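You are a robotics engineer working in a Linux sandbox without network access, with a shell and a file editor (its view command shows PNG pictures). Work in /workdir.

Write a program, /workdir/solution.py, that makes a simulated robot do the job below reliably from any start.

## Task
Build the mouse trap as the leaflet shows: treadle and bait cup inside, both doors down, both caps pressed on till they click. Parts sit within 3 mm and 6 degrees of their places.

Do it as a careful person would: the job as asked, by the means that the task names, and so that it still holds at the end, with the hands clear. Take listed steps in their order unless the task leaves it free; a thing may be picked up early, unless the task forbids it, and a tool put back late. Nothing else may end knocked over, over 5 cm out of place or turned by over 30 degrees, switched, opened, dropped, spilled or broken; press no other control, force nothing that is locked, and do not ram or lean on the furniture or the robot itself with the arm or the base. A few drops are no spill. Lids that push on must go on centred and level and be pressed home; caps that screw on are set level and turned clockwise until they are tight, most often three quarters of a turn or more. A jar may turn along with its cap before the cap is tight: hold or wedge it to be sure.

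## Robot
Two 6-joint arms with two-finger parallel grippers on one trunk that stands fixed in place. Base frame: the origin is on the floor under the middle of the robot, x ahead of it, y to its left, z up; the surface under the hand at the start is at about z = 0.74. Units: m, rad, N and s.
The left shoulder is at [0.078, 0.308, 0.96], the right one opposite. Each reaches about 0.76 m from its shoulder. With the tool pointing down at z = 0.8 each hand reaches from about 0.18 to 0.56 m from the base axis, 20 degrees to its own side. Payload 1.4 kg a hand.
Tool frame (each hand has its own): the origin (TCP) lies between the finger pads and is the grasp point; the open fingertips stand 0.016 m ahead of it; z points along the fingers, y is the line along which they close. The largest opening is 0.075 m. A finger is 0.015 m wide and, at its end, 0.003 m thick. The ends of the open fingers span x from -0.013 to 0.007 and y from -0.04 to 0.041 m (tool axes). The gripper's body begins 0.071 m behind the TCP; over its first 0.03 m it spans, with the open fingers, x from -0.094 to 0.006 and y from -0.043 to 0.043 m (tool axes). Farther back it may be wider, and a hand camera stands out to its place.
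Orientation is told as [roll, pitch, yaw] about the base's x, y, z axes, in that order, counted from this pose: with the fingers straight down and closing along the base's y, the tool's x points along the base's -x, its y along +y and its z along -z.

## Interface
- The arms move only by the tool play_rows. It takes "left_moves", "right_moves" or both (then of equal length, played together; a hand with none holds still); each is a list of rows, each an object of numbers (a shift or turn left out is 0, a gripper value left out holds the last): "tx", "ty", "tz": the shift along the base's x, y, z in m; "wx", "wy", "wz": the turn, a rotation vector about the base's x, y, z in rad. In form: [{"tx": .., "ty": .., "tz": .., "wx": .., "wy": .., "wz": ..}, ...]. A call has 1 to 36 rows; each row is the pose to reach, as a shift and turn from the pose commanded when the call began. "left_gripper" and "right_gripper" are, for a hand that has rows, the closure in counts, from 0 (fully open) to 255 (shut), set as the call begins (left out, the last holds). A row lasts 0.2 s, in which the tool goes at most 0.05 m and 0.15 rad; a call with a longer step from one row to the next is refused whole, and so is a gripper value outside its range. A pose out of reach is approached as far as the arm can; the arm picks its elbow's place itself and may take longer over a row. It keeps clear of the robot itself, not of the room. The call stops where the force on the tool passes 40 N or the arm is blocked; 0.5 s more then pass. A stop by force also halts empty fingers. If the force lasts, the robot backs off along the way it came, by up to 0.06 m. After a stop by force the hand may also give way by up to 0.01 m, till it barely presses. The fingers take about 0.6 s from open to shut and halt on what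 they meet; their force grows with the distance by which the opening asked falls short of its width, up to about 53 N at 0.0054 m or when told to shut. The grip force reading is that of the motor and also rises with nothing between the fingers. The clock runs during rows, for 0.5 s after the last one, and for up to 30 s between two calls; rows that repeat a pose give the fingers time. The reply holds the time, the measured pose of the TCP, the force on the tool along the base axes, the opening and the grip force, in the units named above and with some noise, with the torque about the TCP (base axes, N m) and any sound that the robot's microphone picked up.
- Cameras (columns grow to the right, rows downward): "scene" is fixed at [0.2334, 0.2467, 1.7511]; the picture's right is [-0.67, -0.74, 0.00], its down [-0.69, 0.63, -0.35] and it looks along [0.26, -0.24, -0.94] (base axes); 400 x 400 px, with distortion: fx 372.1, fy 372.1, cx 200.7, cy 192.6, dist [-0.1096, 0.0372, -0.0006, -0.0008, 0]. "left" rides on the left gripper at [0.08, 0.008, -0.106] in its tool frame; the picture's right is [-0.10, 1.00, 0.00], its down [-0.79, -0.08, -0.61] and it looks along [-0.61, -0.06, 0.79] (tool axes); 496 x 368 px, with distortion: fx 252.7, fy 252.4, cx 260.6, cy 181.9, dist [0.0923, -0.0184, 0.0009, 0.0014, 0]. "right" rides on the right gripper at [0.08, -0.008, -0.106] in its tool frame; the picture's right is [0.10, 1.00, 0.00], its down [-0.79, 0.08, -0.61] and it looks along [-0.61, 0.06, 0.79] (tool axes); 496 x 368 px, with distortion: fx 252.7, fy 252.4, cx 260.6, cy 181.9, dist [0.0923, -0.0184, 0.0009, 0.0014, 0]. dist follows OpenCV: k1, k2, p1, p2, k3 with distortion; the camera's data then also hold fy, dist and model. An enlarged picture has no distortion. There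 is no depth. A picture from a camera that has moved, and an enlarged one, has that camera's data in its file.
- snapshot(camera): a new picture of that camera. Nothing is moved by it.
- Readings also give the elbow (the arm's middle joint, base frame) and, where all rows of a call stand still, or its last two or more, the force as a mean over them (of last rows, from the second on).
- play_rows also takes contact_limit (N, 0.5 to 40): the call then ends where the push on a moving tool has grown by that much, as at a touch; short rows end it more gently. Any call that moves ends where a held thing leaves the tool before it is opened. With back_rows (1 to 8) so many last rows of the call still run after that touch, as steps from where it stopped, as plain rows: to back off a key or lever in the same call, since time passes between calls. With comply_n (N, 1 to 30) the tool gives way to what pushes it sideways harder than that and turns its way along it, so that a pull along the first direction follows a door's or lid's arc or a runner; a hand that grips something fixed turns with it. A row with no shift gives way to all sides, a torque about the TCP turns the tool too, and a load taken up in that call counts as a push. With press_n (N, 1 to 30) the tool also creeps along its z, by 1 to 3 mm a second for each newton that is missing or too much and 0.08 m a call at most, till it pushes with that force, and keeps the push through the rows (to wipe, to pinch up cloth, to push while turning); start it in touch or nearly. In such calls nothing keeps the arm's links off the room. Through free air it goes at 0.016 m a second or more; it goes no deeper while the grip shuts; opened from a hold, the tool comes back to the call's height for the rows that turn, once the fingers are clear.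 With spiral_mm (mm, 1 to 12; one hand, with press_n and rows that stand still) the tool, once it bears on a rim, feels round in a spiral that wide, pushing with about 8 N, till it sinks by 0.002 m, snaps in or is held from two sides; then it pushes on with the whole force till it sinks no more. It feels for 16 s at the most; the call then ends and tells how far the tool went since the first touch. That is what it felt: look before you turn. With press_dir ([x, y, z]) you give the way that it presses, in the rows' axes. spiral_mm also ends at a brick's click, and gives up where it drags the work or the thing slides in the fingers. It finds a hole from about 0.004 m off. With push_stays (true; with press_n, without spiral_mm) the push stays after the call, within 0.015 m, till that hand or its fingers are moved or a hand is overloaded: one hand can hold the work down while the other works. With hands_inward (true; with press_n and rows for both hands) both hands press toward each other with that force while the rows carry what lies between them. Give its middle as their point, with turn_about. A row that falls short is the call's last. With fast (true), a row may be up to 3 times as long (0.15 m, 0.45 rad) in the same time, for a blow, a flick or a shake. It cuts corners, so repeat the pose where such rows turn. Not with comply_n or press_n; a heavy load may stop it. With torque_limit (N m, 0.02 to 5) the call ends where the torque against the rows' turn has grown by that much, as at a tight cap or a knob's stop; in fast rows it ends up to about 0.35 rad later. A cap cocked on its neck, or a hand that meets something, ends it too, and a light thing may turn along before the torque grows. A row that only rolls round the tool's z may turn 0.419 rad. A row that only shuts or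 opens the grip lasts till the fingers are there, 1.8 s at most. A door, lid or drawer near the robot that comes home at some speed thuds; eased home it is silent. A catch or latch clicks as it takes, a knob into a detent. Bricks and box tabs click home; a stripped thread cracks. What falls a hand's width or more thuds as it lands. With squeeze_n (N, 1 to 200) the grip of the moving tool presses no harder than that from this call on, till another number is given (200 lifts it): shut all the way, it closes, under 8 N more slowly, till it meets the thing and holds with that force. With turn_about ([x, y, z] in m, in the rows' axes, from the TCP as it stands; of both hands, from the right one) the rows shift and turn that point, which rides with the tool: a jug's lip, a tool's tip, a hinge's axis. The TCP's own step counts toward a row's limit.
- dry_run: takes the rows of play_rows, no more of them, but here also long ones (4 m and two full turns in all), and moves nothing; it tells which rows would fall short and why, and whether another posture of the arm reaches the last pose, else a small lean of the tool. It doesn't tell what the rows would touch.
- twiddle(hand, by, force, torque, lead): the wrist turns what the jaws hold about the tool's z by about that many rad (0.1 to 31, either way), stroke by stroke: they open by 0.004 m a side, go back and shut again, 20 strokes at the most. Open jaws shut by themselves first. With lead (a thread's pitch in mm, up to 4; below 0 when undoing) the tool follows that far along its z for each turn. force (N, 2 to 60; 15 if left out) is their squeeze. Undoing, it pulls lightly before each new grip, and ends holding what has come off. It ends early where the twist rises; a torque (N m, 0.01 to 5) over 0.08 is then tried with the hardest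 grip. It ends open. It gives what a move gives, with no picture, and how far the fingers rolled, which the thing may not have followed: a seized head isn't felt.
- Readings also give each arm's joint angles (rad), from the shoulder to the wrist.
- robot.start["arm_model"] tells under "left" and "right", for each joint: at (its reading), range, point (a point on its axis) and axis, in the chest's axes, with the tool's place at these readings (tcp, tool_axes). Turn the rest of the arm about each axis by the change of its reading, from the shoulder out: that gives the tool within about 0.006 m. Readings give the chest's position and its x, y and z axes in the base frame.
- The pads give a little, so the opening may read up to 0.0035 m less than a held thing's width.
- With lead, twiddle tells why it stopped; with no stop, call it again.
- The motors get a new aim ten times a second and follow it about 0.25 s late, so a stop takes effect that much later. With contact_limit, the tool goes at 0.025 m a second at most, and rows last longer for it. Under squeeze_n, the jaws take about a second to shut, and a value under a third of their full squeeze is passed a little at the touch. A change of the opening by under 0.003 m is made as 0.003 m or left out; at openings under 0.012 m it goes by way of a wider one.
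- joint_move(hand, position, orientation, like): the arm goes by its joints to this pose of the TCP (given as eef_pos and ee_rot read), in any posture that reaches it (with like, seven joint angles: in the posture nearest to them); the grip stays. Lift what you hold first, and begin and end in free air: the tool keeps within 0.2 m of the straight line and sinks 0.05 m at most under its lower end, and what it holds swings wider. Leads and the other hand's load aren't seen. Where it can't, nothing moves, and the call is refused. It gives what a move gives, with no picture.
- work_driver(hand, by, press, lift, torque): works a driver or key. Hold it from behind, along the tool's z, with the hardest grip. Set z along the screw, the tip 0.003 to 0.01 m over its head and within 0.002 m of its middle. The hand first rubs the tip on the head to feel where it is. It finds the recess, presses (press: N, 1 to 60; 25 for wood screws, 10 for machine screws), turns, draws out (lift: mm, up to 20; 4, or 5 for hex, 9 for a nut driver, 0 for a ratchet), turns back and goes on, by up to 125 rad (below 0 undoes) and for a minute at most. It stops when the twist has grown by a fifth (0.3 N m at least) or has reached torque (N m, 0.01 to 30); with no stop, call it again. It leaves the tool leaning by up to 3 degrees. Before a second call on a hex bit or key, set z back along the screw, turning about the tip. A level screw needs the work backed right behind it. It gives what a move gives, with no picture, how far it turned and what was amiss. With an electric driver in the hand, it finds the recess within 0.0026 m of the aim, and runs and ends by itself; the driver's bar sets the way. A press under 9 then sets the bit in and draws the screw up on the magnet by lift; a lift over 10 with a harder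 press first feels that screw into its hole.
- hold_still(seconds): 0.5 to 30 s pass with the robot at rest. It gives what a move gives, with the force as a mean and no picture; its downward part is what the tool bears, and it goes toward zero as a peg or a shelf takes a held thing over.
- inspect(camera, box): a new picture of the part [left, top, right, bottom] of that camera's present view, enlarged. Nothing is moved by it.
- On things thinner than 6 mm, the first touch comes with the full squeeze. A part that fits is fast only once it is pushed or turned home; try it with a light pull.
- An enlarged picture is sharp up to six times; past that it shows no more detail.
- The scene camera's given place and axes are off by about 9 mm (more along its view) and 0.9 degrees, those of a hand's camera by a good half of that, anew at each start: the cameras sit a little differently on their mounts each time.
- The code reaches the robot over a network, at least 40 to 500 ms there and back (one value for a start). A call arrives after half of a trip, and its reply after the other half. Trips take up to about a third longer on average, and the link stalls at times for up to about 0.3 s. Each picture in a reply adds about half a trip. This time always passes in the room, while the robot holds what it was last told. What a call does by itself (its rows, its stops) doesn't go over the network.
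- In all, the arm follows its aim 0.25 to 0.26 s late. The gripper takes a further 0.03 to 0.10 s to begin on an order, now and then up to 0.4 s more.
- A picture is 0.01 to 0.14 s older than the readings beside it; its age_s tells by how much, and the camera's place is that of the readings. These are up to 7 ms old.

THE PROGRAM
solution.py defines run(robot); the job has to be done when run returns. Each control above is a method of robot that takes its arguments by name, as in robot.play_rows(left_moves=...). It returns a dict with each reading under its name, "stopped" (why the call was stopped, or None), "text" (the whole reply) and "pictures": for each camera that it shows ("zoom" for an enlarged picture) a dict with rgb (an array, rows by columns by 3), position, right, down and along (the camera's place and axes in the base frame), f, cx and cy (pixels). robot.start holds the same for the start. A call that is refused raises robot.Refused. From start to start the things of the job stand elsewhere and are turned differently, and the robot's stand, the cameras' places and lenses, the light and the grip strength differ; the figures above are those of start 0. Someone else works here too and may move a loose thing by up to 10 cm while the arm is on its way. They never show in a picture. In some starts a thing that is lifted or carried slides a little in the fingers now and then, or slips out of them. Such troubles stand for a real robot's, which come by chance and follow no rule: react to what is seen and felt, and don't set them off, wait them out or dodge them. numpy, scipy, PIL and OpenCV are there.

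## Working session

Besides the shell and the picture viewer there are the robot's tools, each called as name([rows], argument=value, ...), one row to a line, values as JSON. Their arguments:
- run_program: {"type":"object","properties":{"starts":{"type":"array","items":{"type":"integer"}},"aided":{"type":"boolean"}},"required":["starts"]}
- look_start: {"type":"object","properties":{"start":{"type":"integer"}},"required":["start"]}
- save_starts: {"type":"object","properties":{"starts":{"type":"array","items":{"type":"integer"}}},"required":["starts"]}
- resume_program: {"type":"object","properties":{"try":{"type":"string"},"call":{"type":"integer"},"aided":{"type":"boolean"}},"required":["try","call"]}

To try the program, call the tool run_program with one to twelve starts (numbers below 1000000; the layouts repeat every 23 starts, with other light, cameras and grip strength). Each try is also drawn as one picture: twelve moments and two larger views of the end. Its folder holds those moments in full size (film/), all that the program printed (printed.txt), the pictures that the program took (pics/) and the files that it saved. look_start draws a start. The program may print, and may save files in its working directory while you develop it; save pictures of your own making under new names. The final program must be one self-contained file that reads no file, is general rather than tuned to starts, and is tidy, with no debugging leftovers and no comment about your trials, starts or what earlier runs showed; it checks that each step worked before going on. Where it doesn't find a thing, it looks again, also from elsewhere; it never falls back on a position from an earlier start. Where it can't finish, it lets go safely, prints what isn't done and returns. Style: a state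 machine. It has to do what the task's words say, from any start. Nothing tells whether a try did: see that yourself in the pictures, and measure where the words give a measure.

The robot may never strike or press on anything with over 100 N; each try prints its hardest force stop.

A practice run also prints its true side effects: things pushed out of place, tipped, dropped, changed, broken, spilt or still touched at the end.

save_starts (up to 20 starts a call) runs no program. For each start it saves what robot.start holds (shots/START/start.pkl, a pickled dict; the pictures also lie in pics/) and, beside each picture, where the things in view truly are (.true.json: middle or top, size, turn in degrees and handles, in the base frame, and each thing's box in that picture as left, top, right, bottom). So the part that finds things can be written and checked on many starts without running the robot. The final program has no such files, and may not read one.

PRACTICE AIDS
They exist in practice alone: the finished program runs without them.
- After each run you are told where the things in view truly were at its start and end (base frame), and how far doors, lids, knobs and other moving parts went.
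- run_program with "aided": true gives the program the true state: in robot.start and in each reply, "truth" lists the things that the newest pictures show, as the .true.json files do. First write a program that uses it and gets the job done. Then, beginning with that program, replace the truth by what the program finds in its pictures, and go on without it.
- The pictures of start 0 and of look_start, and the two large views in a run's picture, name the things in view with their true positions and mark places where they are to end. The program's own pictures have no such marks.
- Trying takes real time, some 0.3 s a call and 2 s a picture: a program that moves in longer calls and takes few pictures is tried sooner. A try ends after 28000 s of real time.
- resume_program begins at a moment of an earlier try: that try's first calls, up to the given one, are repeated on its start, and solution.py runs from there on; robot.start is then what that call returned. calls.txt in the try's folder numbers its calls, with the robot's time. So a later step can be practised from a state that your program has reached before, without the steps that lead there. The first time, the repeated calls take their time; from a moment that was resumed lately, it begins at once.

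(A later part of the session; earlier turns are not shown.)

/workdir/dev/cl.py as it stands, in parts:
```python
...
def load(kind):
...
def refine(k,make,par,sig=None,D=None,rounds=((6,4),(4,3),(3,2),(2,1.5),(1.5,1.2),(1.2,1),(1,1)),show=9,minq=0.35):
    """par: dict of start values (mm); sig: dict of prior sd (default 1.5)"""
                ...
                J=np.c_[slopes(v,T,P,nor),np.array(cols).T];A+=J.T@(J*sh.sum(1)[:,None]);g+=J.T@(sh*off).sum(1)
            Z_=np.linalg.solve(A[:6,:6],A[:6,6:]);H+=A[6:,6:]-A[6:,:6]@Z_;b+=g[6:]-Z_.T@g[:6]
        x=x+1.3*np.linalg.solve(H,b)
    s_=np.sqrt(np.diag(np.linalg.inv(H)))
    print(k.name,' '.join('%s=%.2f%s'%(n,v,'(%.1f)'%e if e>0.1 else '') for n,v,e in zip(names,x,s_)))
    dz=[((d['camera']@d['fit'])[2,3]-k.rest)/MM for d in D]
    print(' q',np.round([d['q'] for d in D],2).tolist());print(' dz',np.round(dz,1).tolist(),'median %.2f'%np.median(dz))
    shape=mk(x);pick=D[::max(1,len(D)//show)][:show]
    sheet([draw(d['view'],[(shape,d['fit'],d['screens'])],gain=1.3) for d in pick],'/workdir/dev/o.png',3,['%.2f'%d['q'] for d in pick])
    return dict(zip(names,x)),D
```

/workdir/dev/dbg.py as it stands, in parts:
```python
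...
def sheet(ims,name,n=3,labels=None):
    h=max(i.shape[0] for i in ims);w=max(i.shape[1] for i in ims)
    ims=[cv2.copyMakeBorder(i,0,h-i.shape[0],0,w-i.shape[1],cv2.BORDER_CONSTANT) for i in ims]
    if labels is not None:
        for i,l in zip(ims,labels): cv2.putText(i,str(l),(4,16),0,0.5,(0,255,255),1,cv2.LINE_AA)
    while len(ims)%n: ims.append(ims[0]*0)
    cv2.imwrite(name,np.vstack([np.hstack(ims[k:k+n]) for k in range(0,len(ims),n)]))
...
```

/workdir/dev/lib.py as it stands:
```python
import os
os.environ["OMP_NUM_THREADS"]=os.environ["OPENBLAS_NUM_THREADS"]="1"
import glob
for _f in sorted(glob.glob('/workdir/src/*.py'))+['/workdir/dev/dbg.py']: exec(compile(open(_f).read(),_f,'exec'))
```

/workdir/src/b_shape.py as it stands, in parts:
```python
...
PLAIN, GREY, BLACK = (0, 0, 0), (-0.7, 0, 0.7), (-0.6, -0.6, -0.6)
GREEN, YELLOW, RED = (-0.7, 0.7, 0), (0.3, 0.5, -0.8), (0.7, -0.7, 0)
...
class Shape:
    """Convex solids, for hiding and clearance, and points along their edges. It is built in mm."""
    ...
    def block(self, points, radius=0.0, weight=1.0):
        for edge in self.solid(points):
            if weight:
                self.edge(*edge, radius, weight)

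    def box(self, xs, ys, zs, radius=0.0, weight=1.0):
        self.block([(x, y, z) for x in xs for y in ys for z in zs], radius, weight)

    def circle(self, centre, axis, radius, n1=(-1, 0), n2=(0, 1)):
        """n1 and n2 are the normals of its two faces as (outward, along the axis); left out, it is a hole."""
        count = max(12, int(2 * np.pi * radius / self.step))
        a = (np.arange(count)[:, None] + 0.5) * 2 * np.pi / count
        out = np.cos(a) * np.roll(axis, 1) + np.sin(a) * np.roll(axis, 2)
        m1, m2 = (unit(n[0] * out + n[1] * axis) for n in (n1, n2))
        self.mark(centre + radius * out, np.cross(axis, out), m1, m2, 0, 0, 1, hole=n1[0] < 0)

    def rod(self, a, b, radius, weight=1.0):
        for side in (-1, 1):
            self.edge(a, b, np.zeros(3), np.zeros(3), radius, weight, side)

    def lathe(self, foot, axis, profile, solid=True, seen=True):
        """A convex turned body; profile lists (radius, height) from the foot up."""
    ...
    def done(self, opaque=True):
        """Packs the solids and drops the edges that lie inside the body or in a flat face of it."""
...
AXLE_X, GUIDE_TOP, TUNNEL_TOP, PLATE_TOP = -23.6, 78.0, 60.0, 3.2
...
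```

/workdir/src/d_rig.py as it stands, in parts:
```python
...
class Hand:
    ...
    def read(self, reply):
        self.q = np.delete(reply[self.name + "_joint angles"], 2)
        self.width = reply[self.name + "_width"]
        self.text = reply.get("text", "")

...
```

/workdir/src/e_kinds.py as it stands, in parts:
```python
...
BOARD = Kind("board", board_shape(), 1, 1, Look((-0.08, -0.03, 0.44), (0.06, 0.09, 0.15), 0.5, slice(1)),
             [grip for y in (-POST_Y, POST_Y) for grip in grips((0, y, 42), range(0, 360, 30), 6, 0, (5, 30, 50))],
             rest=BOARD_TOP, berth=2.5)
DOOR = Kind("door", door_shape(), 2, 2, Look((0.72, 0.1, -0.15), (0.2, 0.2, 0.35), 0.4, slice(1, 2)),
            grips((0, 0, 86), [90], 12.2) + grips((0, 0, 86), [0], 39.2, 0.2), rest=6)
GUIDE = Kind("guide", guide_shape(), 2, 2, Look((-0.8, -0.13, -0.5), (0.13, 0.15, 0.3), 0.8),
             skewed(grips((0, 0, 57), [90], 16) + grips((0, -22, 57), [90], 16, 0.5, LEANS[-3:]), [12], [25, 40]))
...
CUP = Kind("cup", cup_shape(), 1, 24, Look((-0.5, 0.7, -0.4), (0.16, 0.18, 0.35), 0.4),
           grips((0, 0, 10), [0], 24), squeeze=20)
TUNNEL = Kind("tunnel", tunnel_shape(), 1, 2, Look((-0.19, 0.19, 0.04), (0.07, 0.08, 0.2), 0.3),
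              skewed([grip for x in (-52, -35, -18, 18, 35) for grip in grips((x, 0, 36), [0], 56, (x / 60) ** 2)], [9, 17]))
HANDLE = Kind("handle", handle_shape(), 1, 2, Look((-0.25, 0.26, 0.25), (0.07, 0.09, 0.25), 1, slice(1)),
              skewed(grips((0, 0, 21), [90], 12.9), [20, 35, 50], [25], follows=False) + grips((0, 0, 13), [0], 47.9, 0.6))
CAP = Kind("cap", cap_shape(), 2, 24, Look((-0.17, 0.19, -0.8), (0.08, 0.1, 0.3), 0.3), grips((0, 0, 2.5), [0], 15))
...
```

View /workdir/dev/o.png

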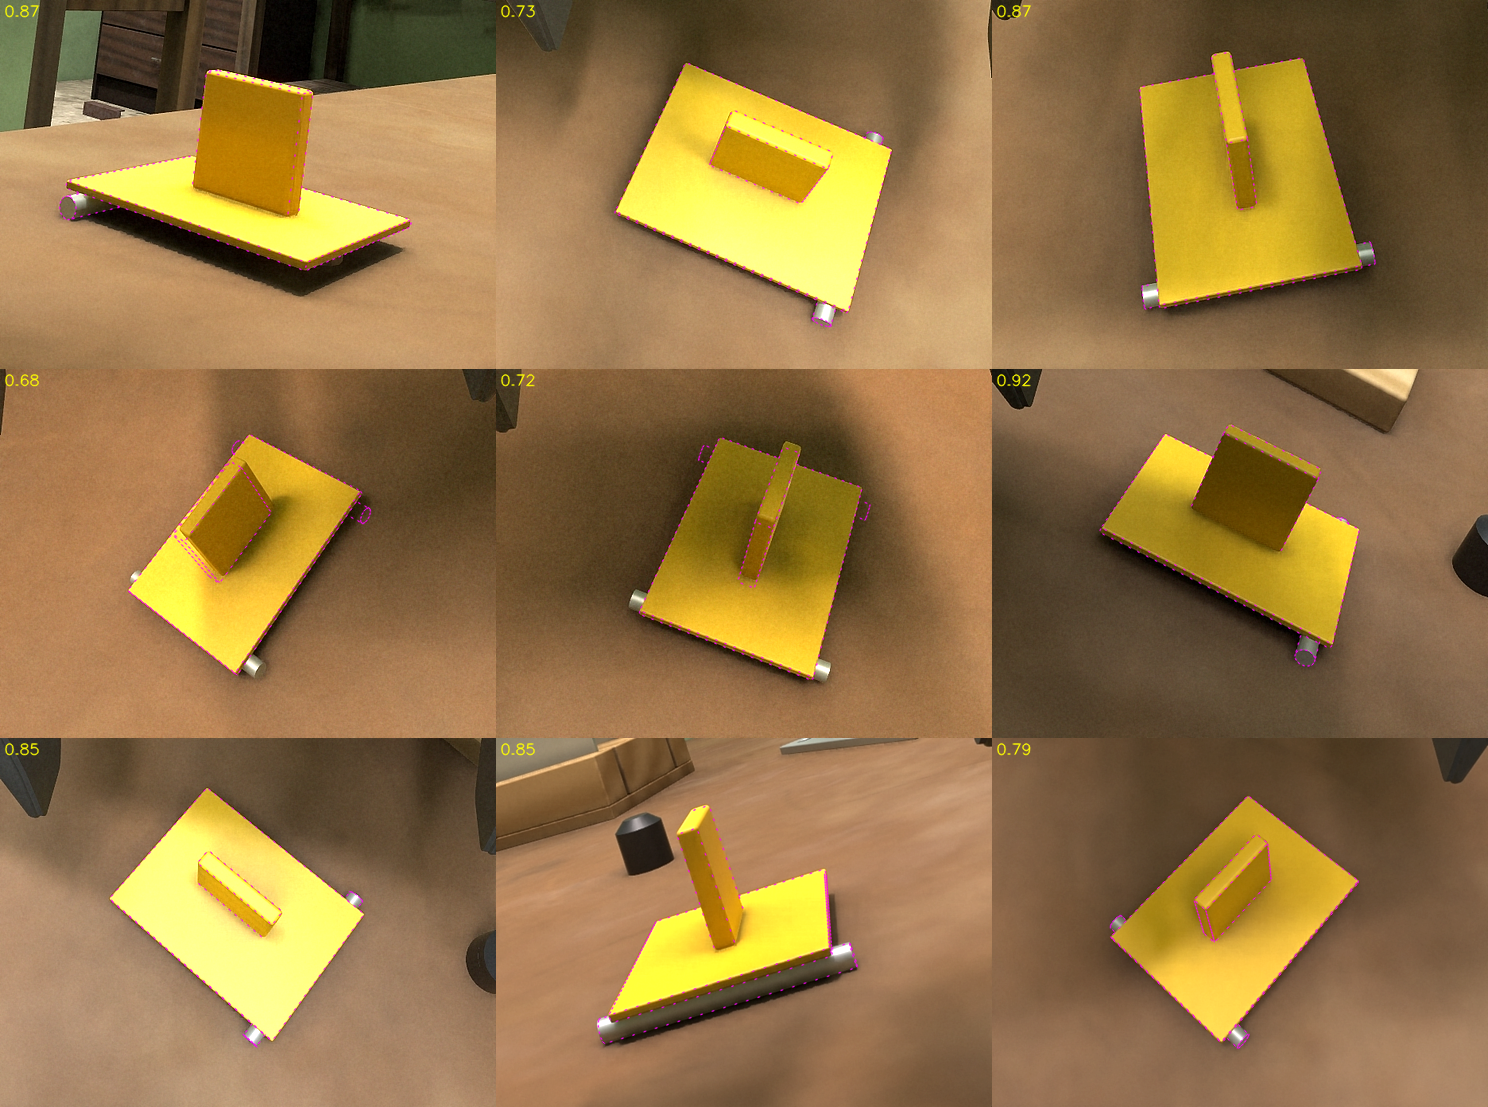

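```bash
cd /workdir && cat > /tmp/a.py <<'E'
exec(open('/workdir/dev/cl.py').read())
def cup(r,ri,h,r0,c):
    s = Shape(2.0, GREY)
    s.lathe((0, 0, 0), Z, [(r0, 0), (r, c), (r, h)])
    s.circle((0, 0, h), Z, ri)
    return s.done()
def cap(r,h,r1,top):
    s = Shape(1.5, BLACK)
    s.lathe((0, 0, 0), Z, [(r, 0), (r, h), (r1, top)])
    return s.done()
def guide(w,a,b_,c,fh,hy,hr,sx,sy,bz,top):
    s = Shape(3.0, GREEN)
    for b in (-1, 1):
        s.box((-w, w), (b * a, b * b_), (0, top))
        s.box((-w, w), (b * b_, b * c), (0, fh))
        s.circle((0, b * hy, fh), Z, hr)
        s.box((b * sx, b * w), (-sy, sy), (bz, top))
        for e in (-1, 1):
            s.box((e * sx, e * w), (b * sy, b * a), (0, top))
    return s.done()
def door(t,w,kx,ky,k0,top,r):
    s = Shape(3.0, GREY)
    s.box((-t, t), (-w, w), (0, k0+1.4))
    s.cue = RED
    s.box((-kx, kx), (-ky, ky), (k0, top), r)
    return s.done()
a=sys.argv[1]
if a=='cup': refine(CUP,cup,dict(r=12,ri=9.9,h=24,r0=10.9,c=1.4),dict(r=0.03),show=6)
if a=='cap': refine(CAP,cap,dict(r=7.5,h=13.25,r1=4,top=16.3),dict(r=0.03),show=6)
if a=='guide': refine(GUIDE,guide,dict(w=8,a=32.2,b_=36.4,c=52,fh=9.4,hy=44,hr=3.45,sx=4.2,sy=26.2,bz=57.8,top=78),dict(c=0.1,top=0.1),show=6)
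if a=='door': refine(DOOR,door,dict(t=1.2,w=31,kx=6.1,ky=19.6,k0=86,top=102,r=1.5),dict(w=0.05,top=0.01),show=6)
os.system(f'cp /workdir/dev/o.png /tmp/{a}.png')
E
sed -i "s#'/workdir/dev/o.png',3,\['%.2f'#'/tmp/%s.png'%k.name,3,['%.2f'#" dev/cl.py; sed -i '/os.system/d' /tmp/a.py
(python /tmp/a.py cup; python /tmp/a.py guide) & (python /tmp/a.py cap; python /tmp/a.py door); wait
python - <<'E'
import cv2,numpy as np
cv2.imwrite('/workdir/dev/o.png',np.vstack([cv2.imread(f'/tmp/{a}.png') for a in ('cup','cap')]))
cv2.imwrite('/workdir/dev/o2.png',np.vstack([cv2.imread(f'/tmp/{a}.png') for a in ('guide','door')]))
E
```

```text
cap r=7.47 h=12.98 r1=3.98 top=16.04
 q [0.85, 0.88, 0.86, 0.71, 0.9, 0.83, 0.89, 0.83, 0.9, 0.74, 0.82, 0.89, 0.81, 0.73, 0.81, 0.84, 0.88, 0.77, 0.85, 0.94, 0.92, 0.89]
 dz [-0.4, -0.1, -1.2, -0.3, -1.0, 0.6, -0.8, -1.6, 0.2, -0.2, -1.1, -1.9, -0.3, -0.6, 0.3, 0.2, -0.5, -0.2, 0.3, 0.0, 0.0, 0.3] median -0.27
cup r=12.00 ri=9.91 h=23.73 r0=11.98 c=0.04
 q [0.66, 0.84, 0.82, 0.82, 0.73, 0.7, 0.87, 0.73, 0.67, 0.8, 0.93, 0.81, 0.84, 0.89, 0.7, 0.87, 0.84, 0.73, 0.78, 0.86, 0.79, 0.0]
 dz [-0.2, 0.3, 0.2, 0.1, -0.5, 0.4, 1.1, -0.1, -2.7, -2.0, -0.9, -0.4, -1.5, -0.3, 0.6, 0.6, 0.7, 0.8, 0.8, 1.2, 1.1, 0.0] median 0.17
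door t=1.05 w=31.02 kx=5.88 ky=19.69 k0=86.81(0.1) top=102.00 r=1.30(0.2)
 q [0.83, 0.83, 0.79, 0.81, 0.68, 0.74, 0.74, 0.74, 0.76, 0.77, 0.77, 0.73, 0.74, 0.68, 0.79, 0.89, 0.72, 0.79, 0.72, 0.72, 0.86, 0.63, 0.83, 0.68, 0.79, 0.76, 0.64, 0.78]
 dz [-0.3, -0.3, 0.1, -0.5, 1.1, -0.8, 1.9, -2.7, -1.3, -0.9, -0.5, -0.6, -2.5, -1.1, 0.3, 0.5, 1.2, 0.3, -0.0, 0.0, 1.4, 0.0, 0.1, -0.7, -1.6, -0.4, -0.6, 2.1] median -0.29
guide w=7.91 a=32.28 b_=36.37 c=51.91 fh=9.61 hy=44.02 hr=3.41 sx=4.17 sy=26.12 bz=57.86 top=77.90
 q [0.76, 0.86, 0.78, 0.78, 0.81, 0.96, 0.89, 0.77, 0.83, 0.76, 0.78, 0.79, 0.8, 0.83, 0.76, 0.77, 0.7, 0.79, 0.72, 0.86, 0.74, 0.77, 0.93, 0.74, 0.75, 0.79, 0.87, 0.8]
 dz [-0.8, 0.0, 0.8, 0.5, 0.1, -1.3, -0.4, 0.0, -1.2, -1.2, -1.1, -1.4, -0.3, -1.0, -5.2, -0.9, -1.7, -1.4, -2.5, -2.8, -1.9, 0.7, -0.2, 0.8, -0.2, 0.3, -0.1, 1.2] median -0.58
```

View /workdir/dev/o.png

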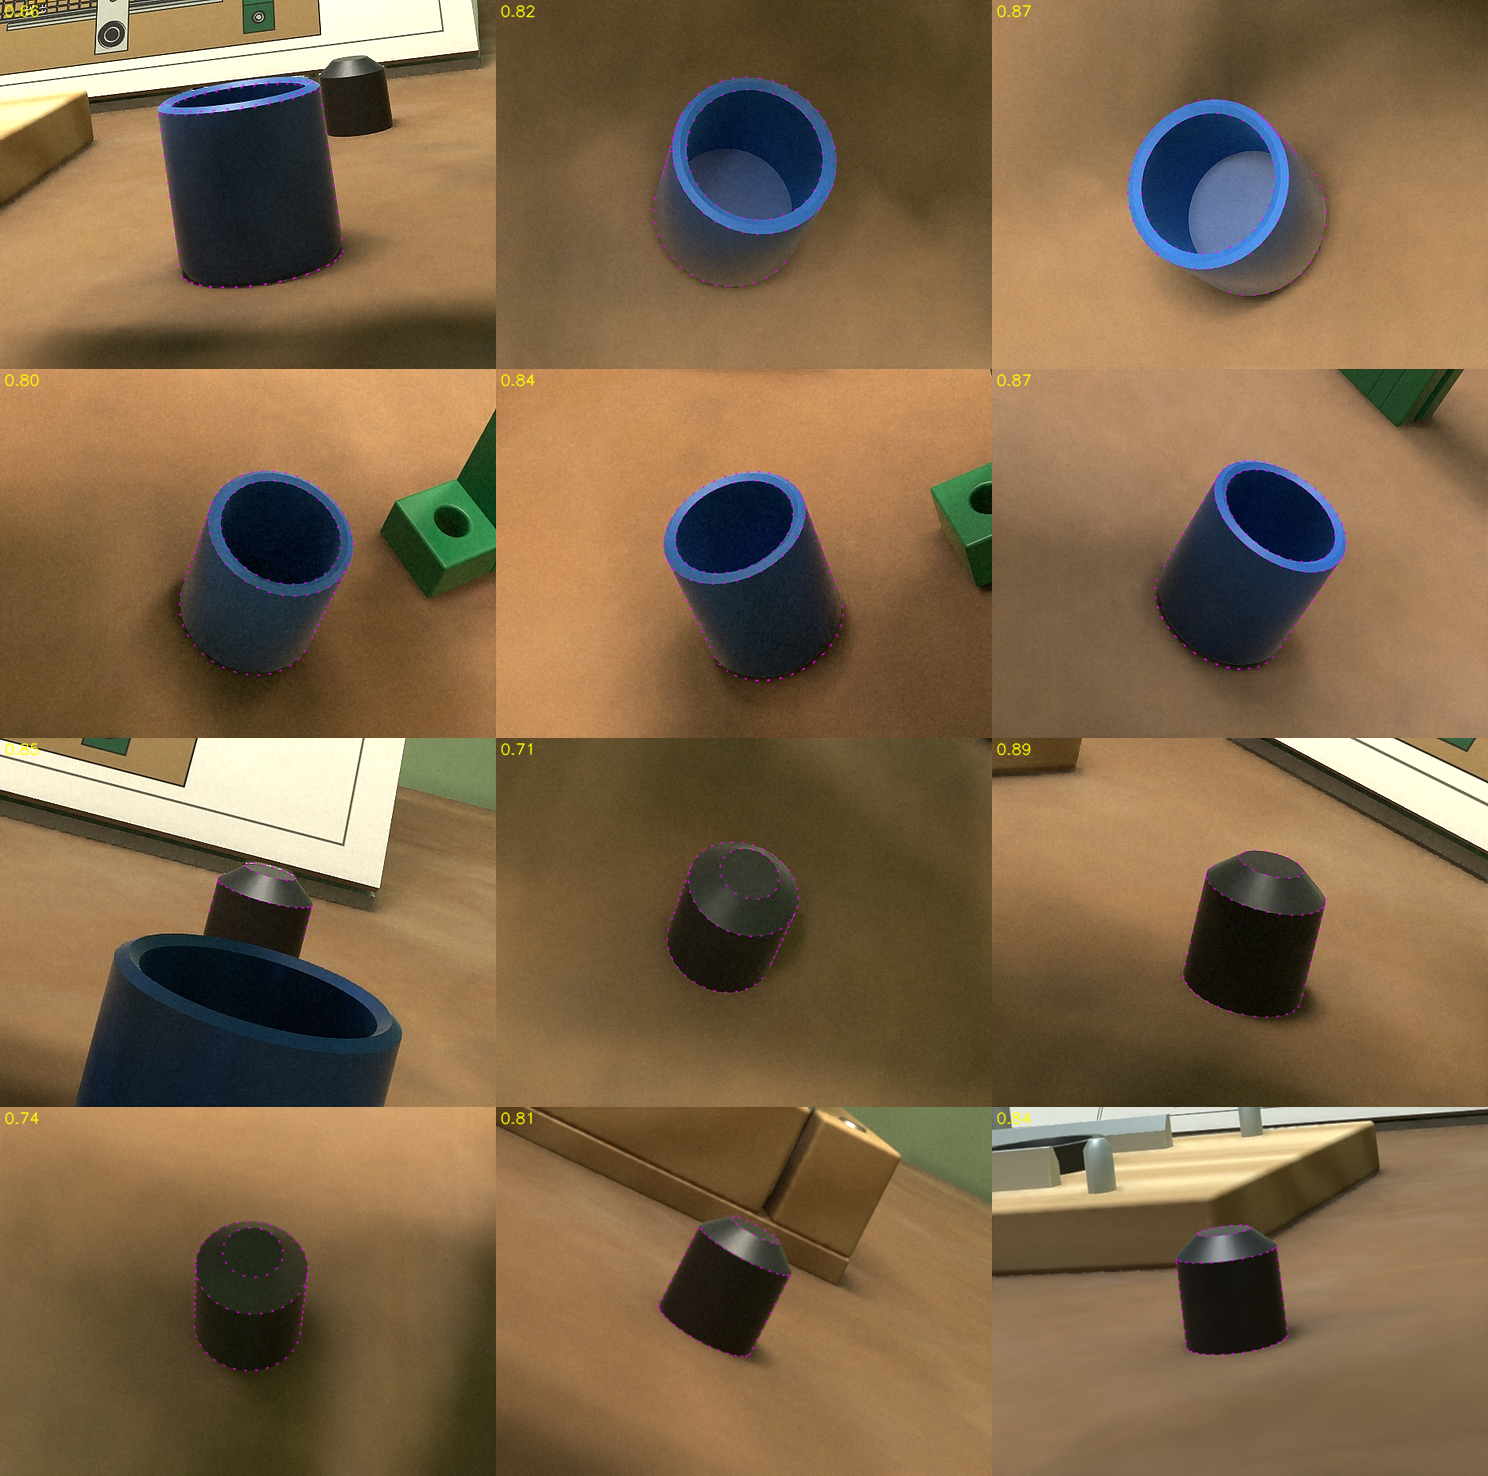

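View /workdir/dev/o2.png

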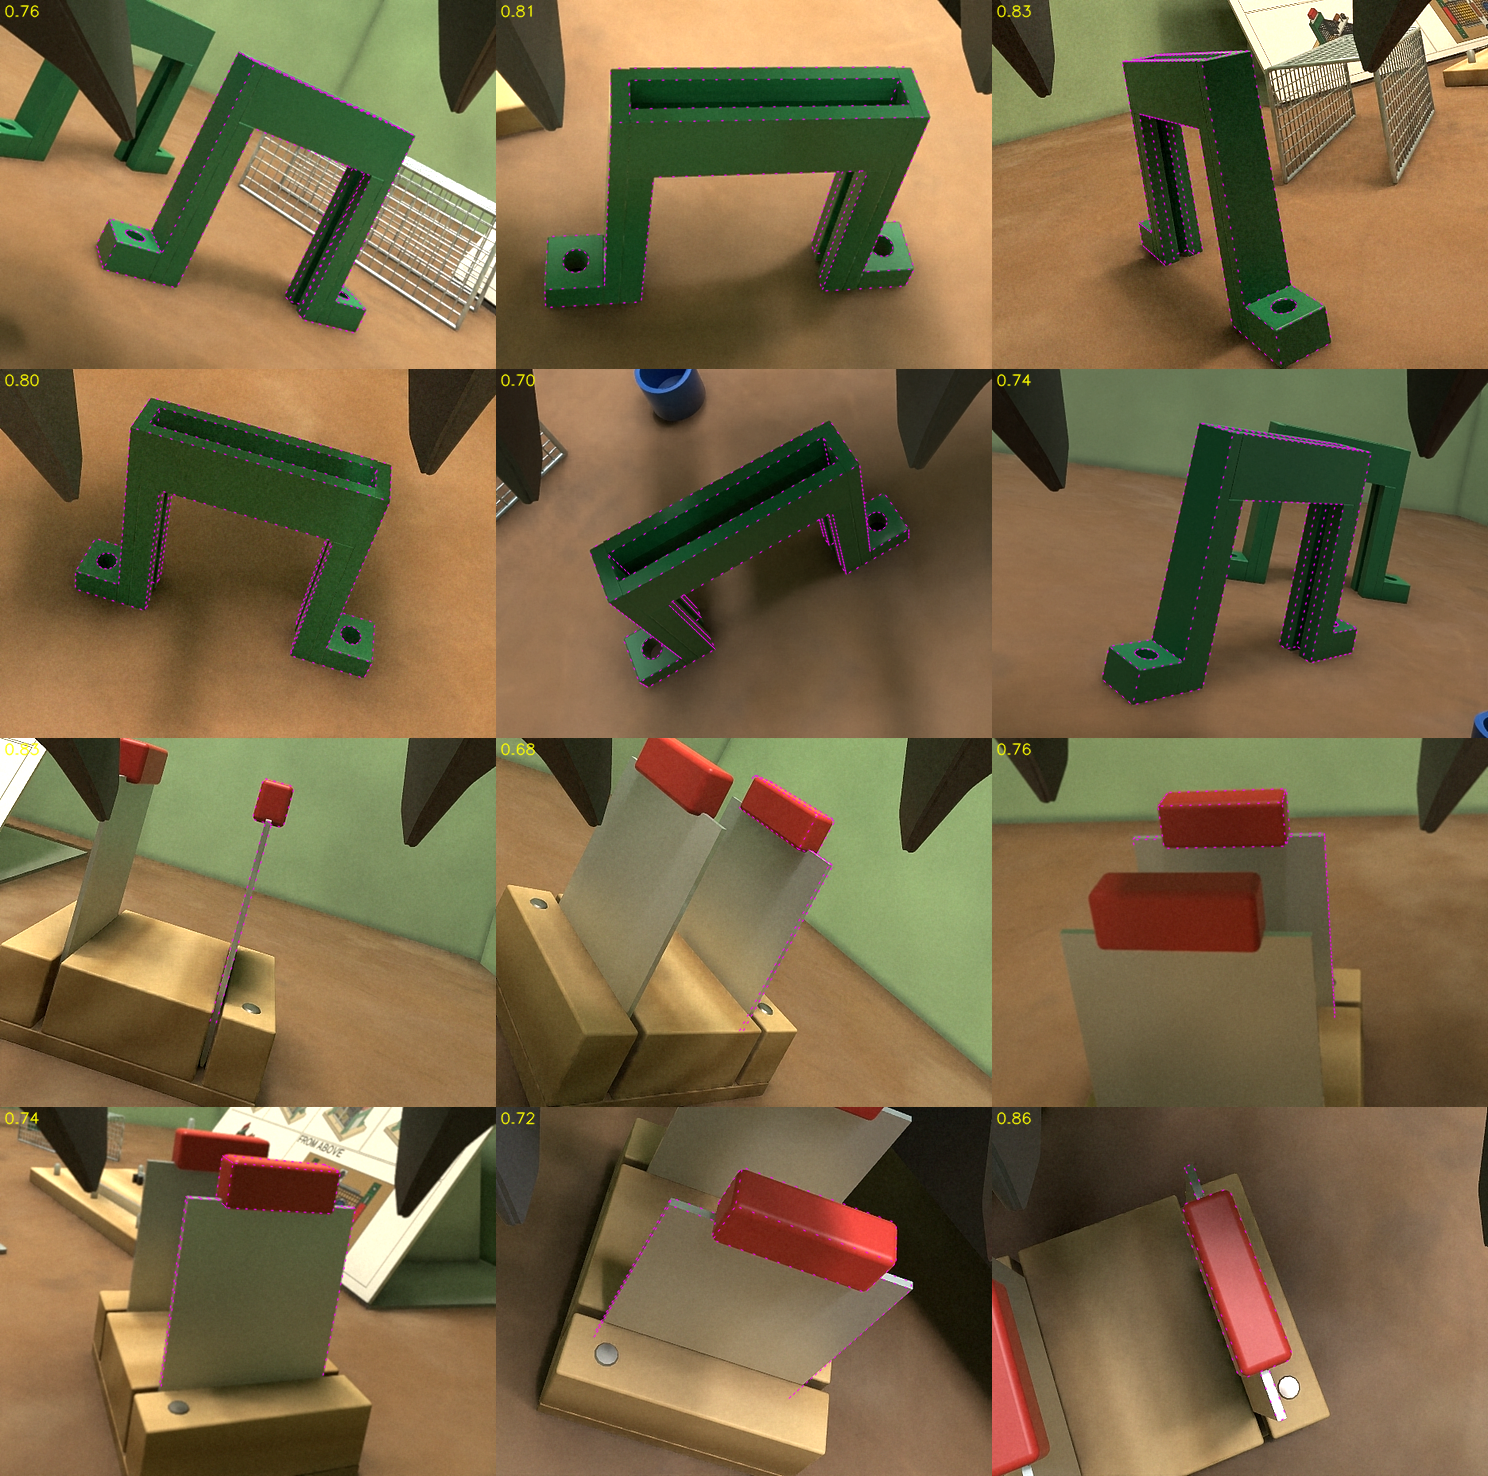

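```bash
cd /workdir && cat > /tmp/a.py <<'E'
exec(open('/workdir/dev/cl.py').read())
def tunnel(x,y,z,r,z0,r2):
    s = Shape(4.0, GREY)
    s.box((-70, 70), (-28, 28), (58, TUNNEL_TOP), weight=0)
    for b in (-1, 1):
        s.box((-70, 70), (b * 26, b * 28), (0, TUNNEL_TOP), weight=0)
        s.rod((-x, b * y, z), (x, b * y, z), r)
        s.rod((-x, b * y, z0), (x, b * y, z0), r)
        s.rod((b * x, -y, z), (b * x, y, z), r2)
        for a in (-1, 1):
            s.rod((a * x, b * y, z0), (a * x, b * y, z), r2)
    return s.done(opaque=False)
def handle(w,L,t,hy,hr,wy,wr,gl,gz,gr):
    s = Shape(2.5, GREY)
    s.box((-w, w), (-L, L), (0, t))
    for b in (-1, 1):
        s.circle((0, b * hy, t), Z, hr)
        s.rod((0, b * wy, 5), (0, b * wy, 26.5), wr)
        s.lathe((0, b * 22.1, t), Z, [(1.85, 0), (1.85, 28)], seen=False)
    s.cue = PLAIN
    s.lathe((0, -gl, gz), Y, [(gr, 0), (gr, 2*gl)])
    return s.done()
def board(L,W,T,R,py,pr,pt,pr1,pc,rl,r0,r1,r2,rh,rk,gx,gy,gr,gh,gr1,gt,fx,f0,f1,fa,fb,fc,fh,fk,rx,ro,ri,rz):
    s = Shape(2.0)
    s.box((-L, L), (-W, W), (-T, 0), R, 0.7)
    for b in (-1, 1):
        s.cue = GREY
        s.lathe((0, b * py, 0), Z, [(pr, 0), (pr, pc), (pr1, pt)])
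        s.block([(x, b * y, z) for x in (-rl, rl) for y, z in [(r0, 0), (r1, 0), (r1, rh), (r2, rh), (r0, rk)]], weight=0.6)
        for a in (-1, 1):
            s.cue = GREY
            s.lathe((a * gx, b * gy, 0), Z, [(gr, 0), (gr, gh), (gr1, gt)])
            s.cue = BLACK
            s.block([(fx + a * x, b * y, z) for y in (f0, f1) for x, z in [(fa, 0), (fb, 0), (fb, fh), (fc, fh), (fa, fk)]])
    s.lathe((rx, 0, 0), Z, [(ro, 0), (ro, rz)], solid=False)
    s.circle((rx, 0, rz), Z, ri)
    return s.done()
a=sys.argv[1]
if a=='tunnel': refine(TUNNEL,tunnel,dict(x=69,y=27,z=59,r=1,z0=1,r2=1),dict(z0=0.01,x=0.3),show=6)
if a=='handle': refine(HANDLE,handle,dict(w=9,L=53,t=3.2,hy=43,hr=3.76,wy=22.1,wr=1.85,gl=17,gz=31.5,gr=6.45),dict(L=0.05),show=6)
if a=='board': refine(BOARD,board,dict(L=110,W=58,T=14,R=1.3,py=43,pr=3,pt=73.6,pr1=2,pc=72.2,rl=60,r0=28.6,r1=32.6,r2=30.5,rh=9,rk=4.9,gx=78.8,gy=44,gr=2.9,gh=9.5,gr1=1.7,gt=11,fx=-45.4,f0=19.7,f1=24.3,fa=2.8,fb=6.1,fc=5.4,fh=9.1,fk=5.2,rx=38,ro=16.4,ri=13.9,rz=7),dict(L=0.02,W=0.05,T=0.05),show=12)
E
(python /tmp/a.py board) & (python /tmp/a.py tunnel; python /tmp/a.py handle); wait
python - <<'E'
import cv2,numpy as np
cv2.imwrite('/workdir/dev/o.png',np.vstack([cv2.imread(f'/tmp/{a}.png') for a in ('tunnel','handle')]))
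E
```

```text
tunnel x=68.97(0.1) y=26.81 z=57.77(0.1) r=0.74 z0=1.00 r2=0.97
 q [0.64, 0.73, 0.68, 0.75, 0.71, 0.72, 0.65, 0.66, 0.74, 0.72, 0.67, 0.77, 0.6, 0.63, 0.62, 0.76, 0.65, 0.78, 0.68, 0.68, 0.62, 0.72, 0.54, 0.79, 0.72, 0.7, 0.68, 0.78]
 dz [0.4, 0.1, 0.9, -0.3, 0.4, 0.5, 1.5, -1.5, -1.3, -2.5, -2.4, -0.0, -2.8, -1.0, 1.3, 0.4, 0.1, 0.9, -1.3, -0.2, -1.2, 1.0, 1.1, 0.4, 1.6, 0.2, 0.4, 0.6] median 0.27
handle w=8.89 L=53.01 t=3.53 hy=43.09 hr=3.77 wy=22.05 wr=1.91 gl=17.07 gz=31.89 gr=6.46
 q [0.9, 0.89, 0.86, 0.84, 0.85, 0.9, 0.93, 0.84, 0.87, 0.89, 0.85, 0.8, 0.71, 0.8, 0.83, 0.81, 0.84, 0.89, 0.86, 0.89, 0.9, 0.84, 0.83, 0.78, 0.79, 0.87, 0.85, 0.88]
 dz [0.1, 1.1, 1.0, -1.0, 1.4, 0.8, -0.4, 1.1, -0.6, 1.5, 1.2, 0.3, 0.6, 1.1, 1.1, -0.6, -0.1, 0.2, -0.6, 0.0, -0.3, 0.7, -0.6, -1.0, -1.1, 0.3, -1.1, -1.3] median 0.14
board L=109.99 W=58.15 T=13.99 R=2.29 py=42.79 pr=2.92 pt=73.45 pr1=2.02 pc=72.85(0.1) rl=59.73 r0=28.53 r1=32.44 r2=30.38 rh=9.06 rk=4.79 gx=78.40 gy=43.79 gr=2.75 gh=10.58 gr1=1.61 gt=11.15 fx=-44.78 f0=19.75 f1=24.18 fa=2.53 fb=6.41 fc=4.53 fh=9.04 fk=4.93(0.1) rx=37.84 ro=16.34 ri=13.87 rz=6.98
 q [0.72, 0.7, 0.79, 0.74, 0.74, 0.54, 0.76, 0.78, 0.74, 0.77, 0.75, 0.77, 0.72, 0.75, 0.82, 0.76, 0.77, 0.77, 0.79, 0.78, 0.71, 0.74, 0.72, 0.68, 0.78, 0.73, 0.8, 0.83, 0.76, 0.8, 0.8, 0.79, 0.77, 0.78, 0.81, 0.82, 0.76, 0.74, 0.77, 0.78, 0.77, 0.73, 0.74, 0.78, 0.75, 0.75, 0.74, 0.8]
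 dz [-0.0, -0.0, 0.6, -1.2, -1.3, -0.3, 0.7, 0.0, -0.6, 0.5, 0.3, 1.5, 0.7, -3.3, -0.8, -1.2, -2.7, 0.5, -0.0, 0.9, -2.0, -0.7, -0.0, 1.0, 0.3, 0.4, 0.6, 1.6, 1.1, 0.4, 1.1, 0.1, 1.0, 0.7, 1.6, 0.5, 1.5, -0.4, 0.6, 0.3, 1.6, -0.3, 1.6, 1.9, -0.4, 1.0, 1.5, 1.2] median 0.46
```

View /workdir/dev/o.png

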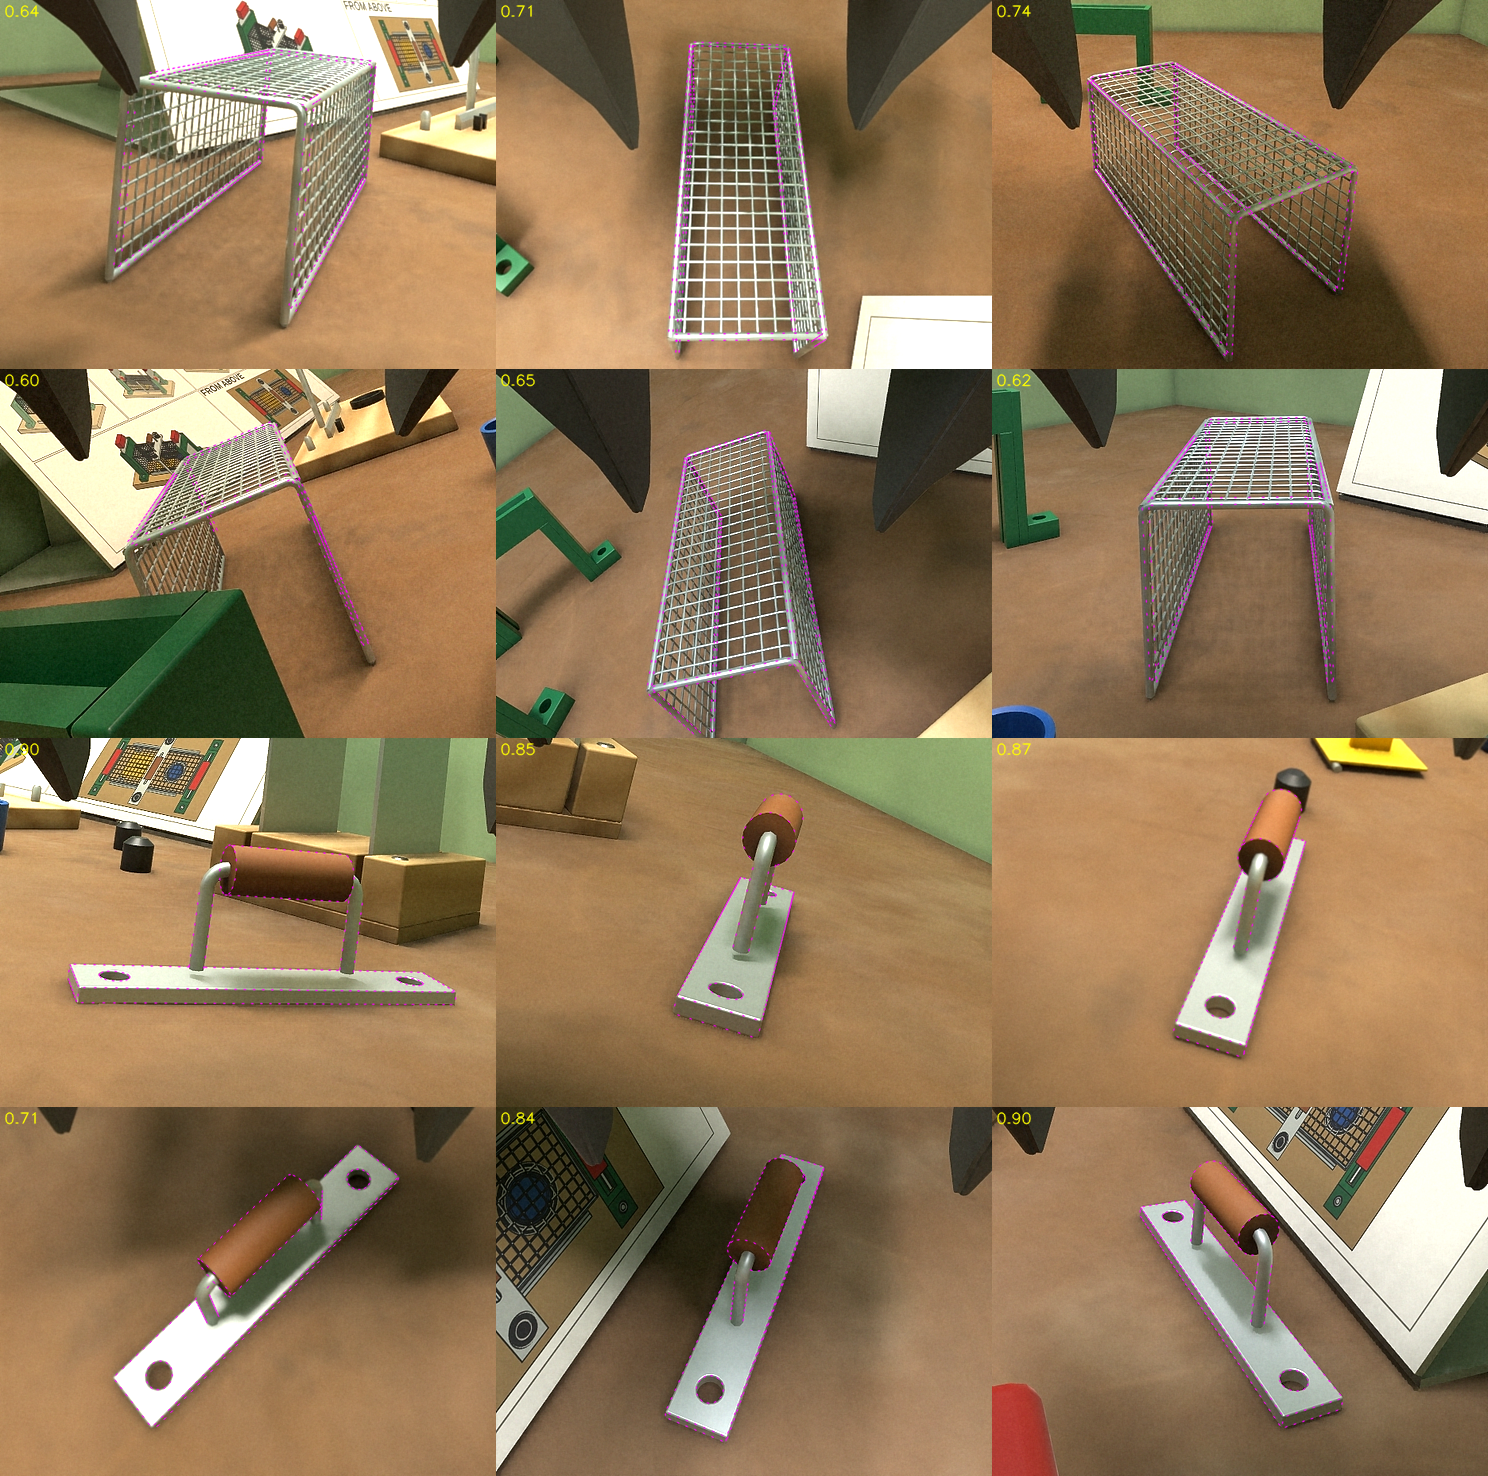

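View /tmp/board.png

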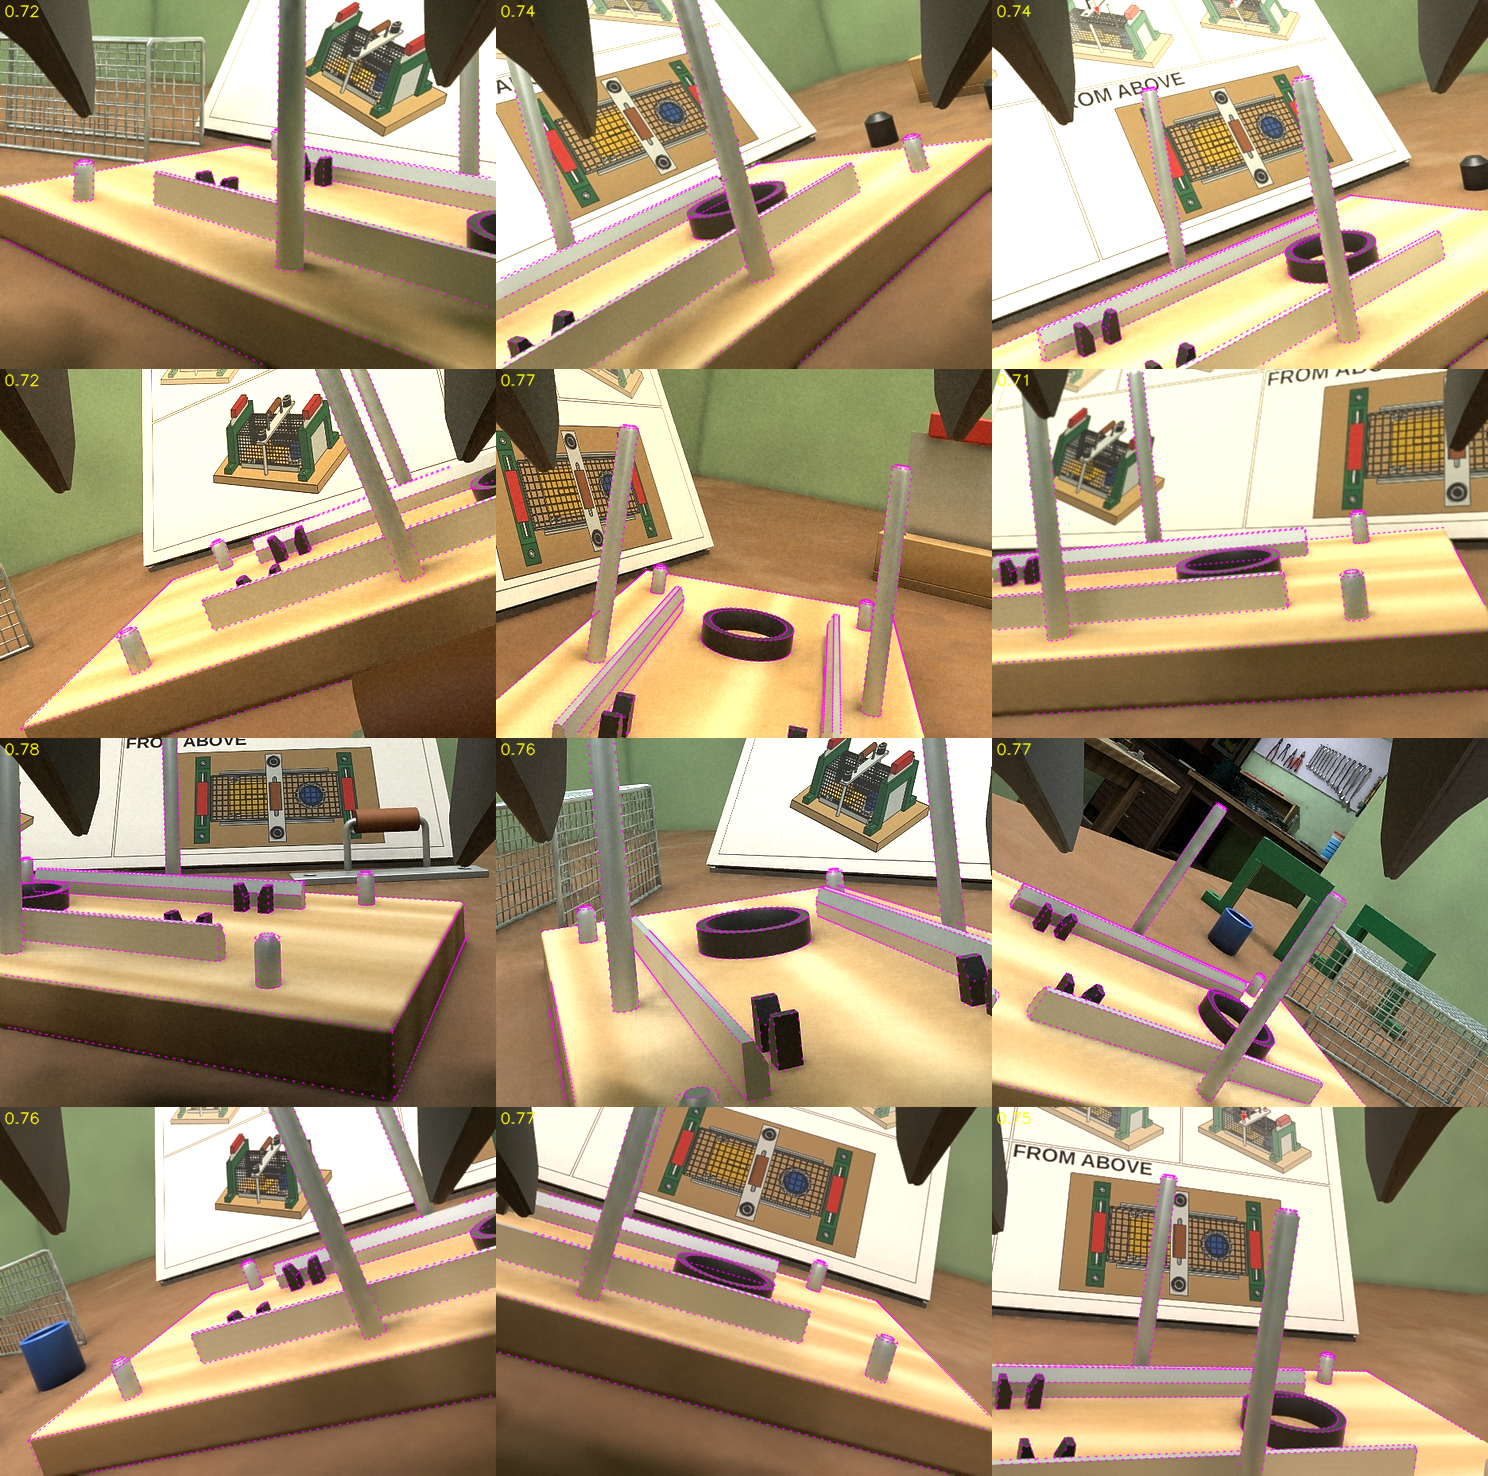

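```bash
cd /workdir && cat > /tmp/a.py <<'E'
exec(open('/workdir/dev/cl.py').read())
D=load('tunnel')
ims=[cv2.resize(np.ascontiguousarray(np.clip(D[i]['view'].rgb[::-1,::-1,::-1]*1.3,0,255).astype(np.uint8)),None,fx=1.6,fy=1.6,interpolation=cv2.INTER_CUBIC) for i in (2,9,17,23)]
sheet(ims,'/workdir/dev/o.png',2)
E
python /tmp/a.py
```

```text
(no output)
```

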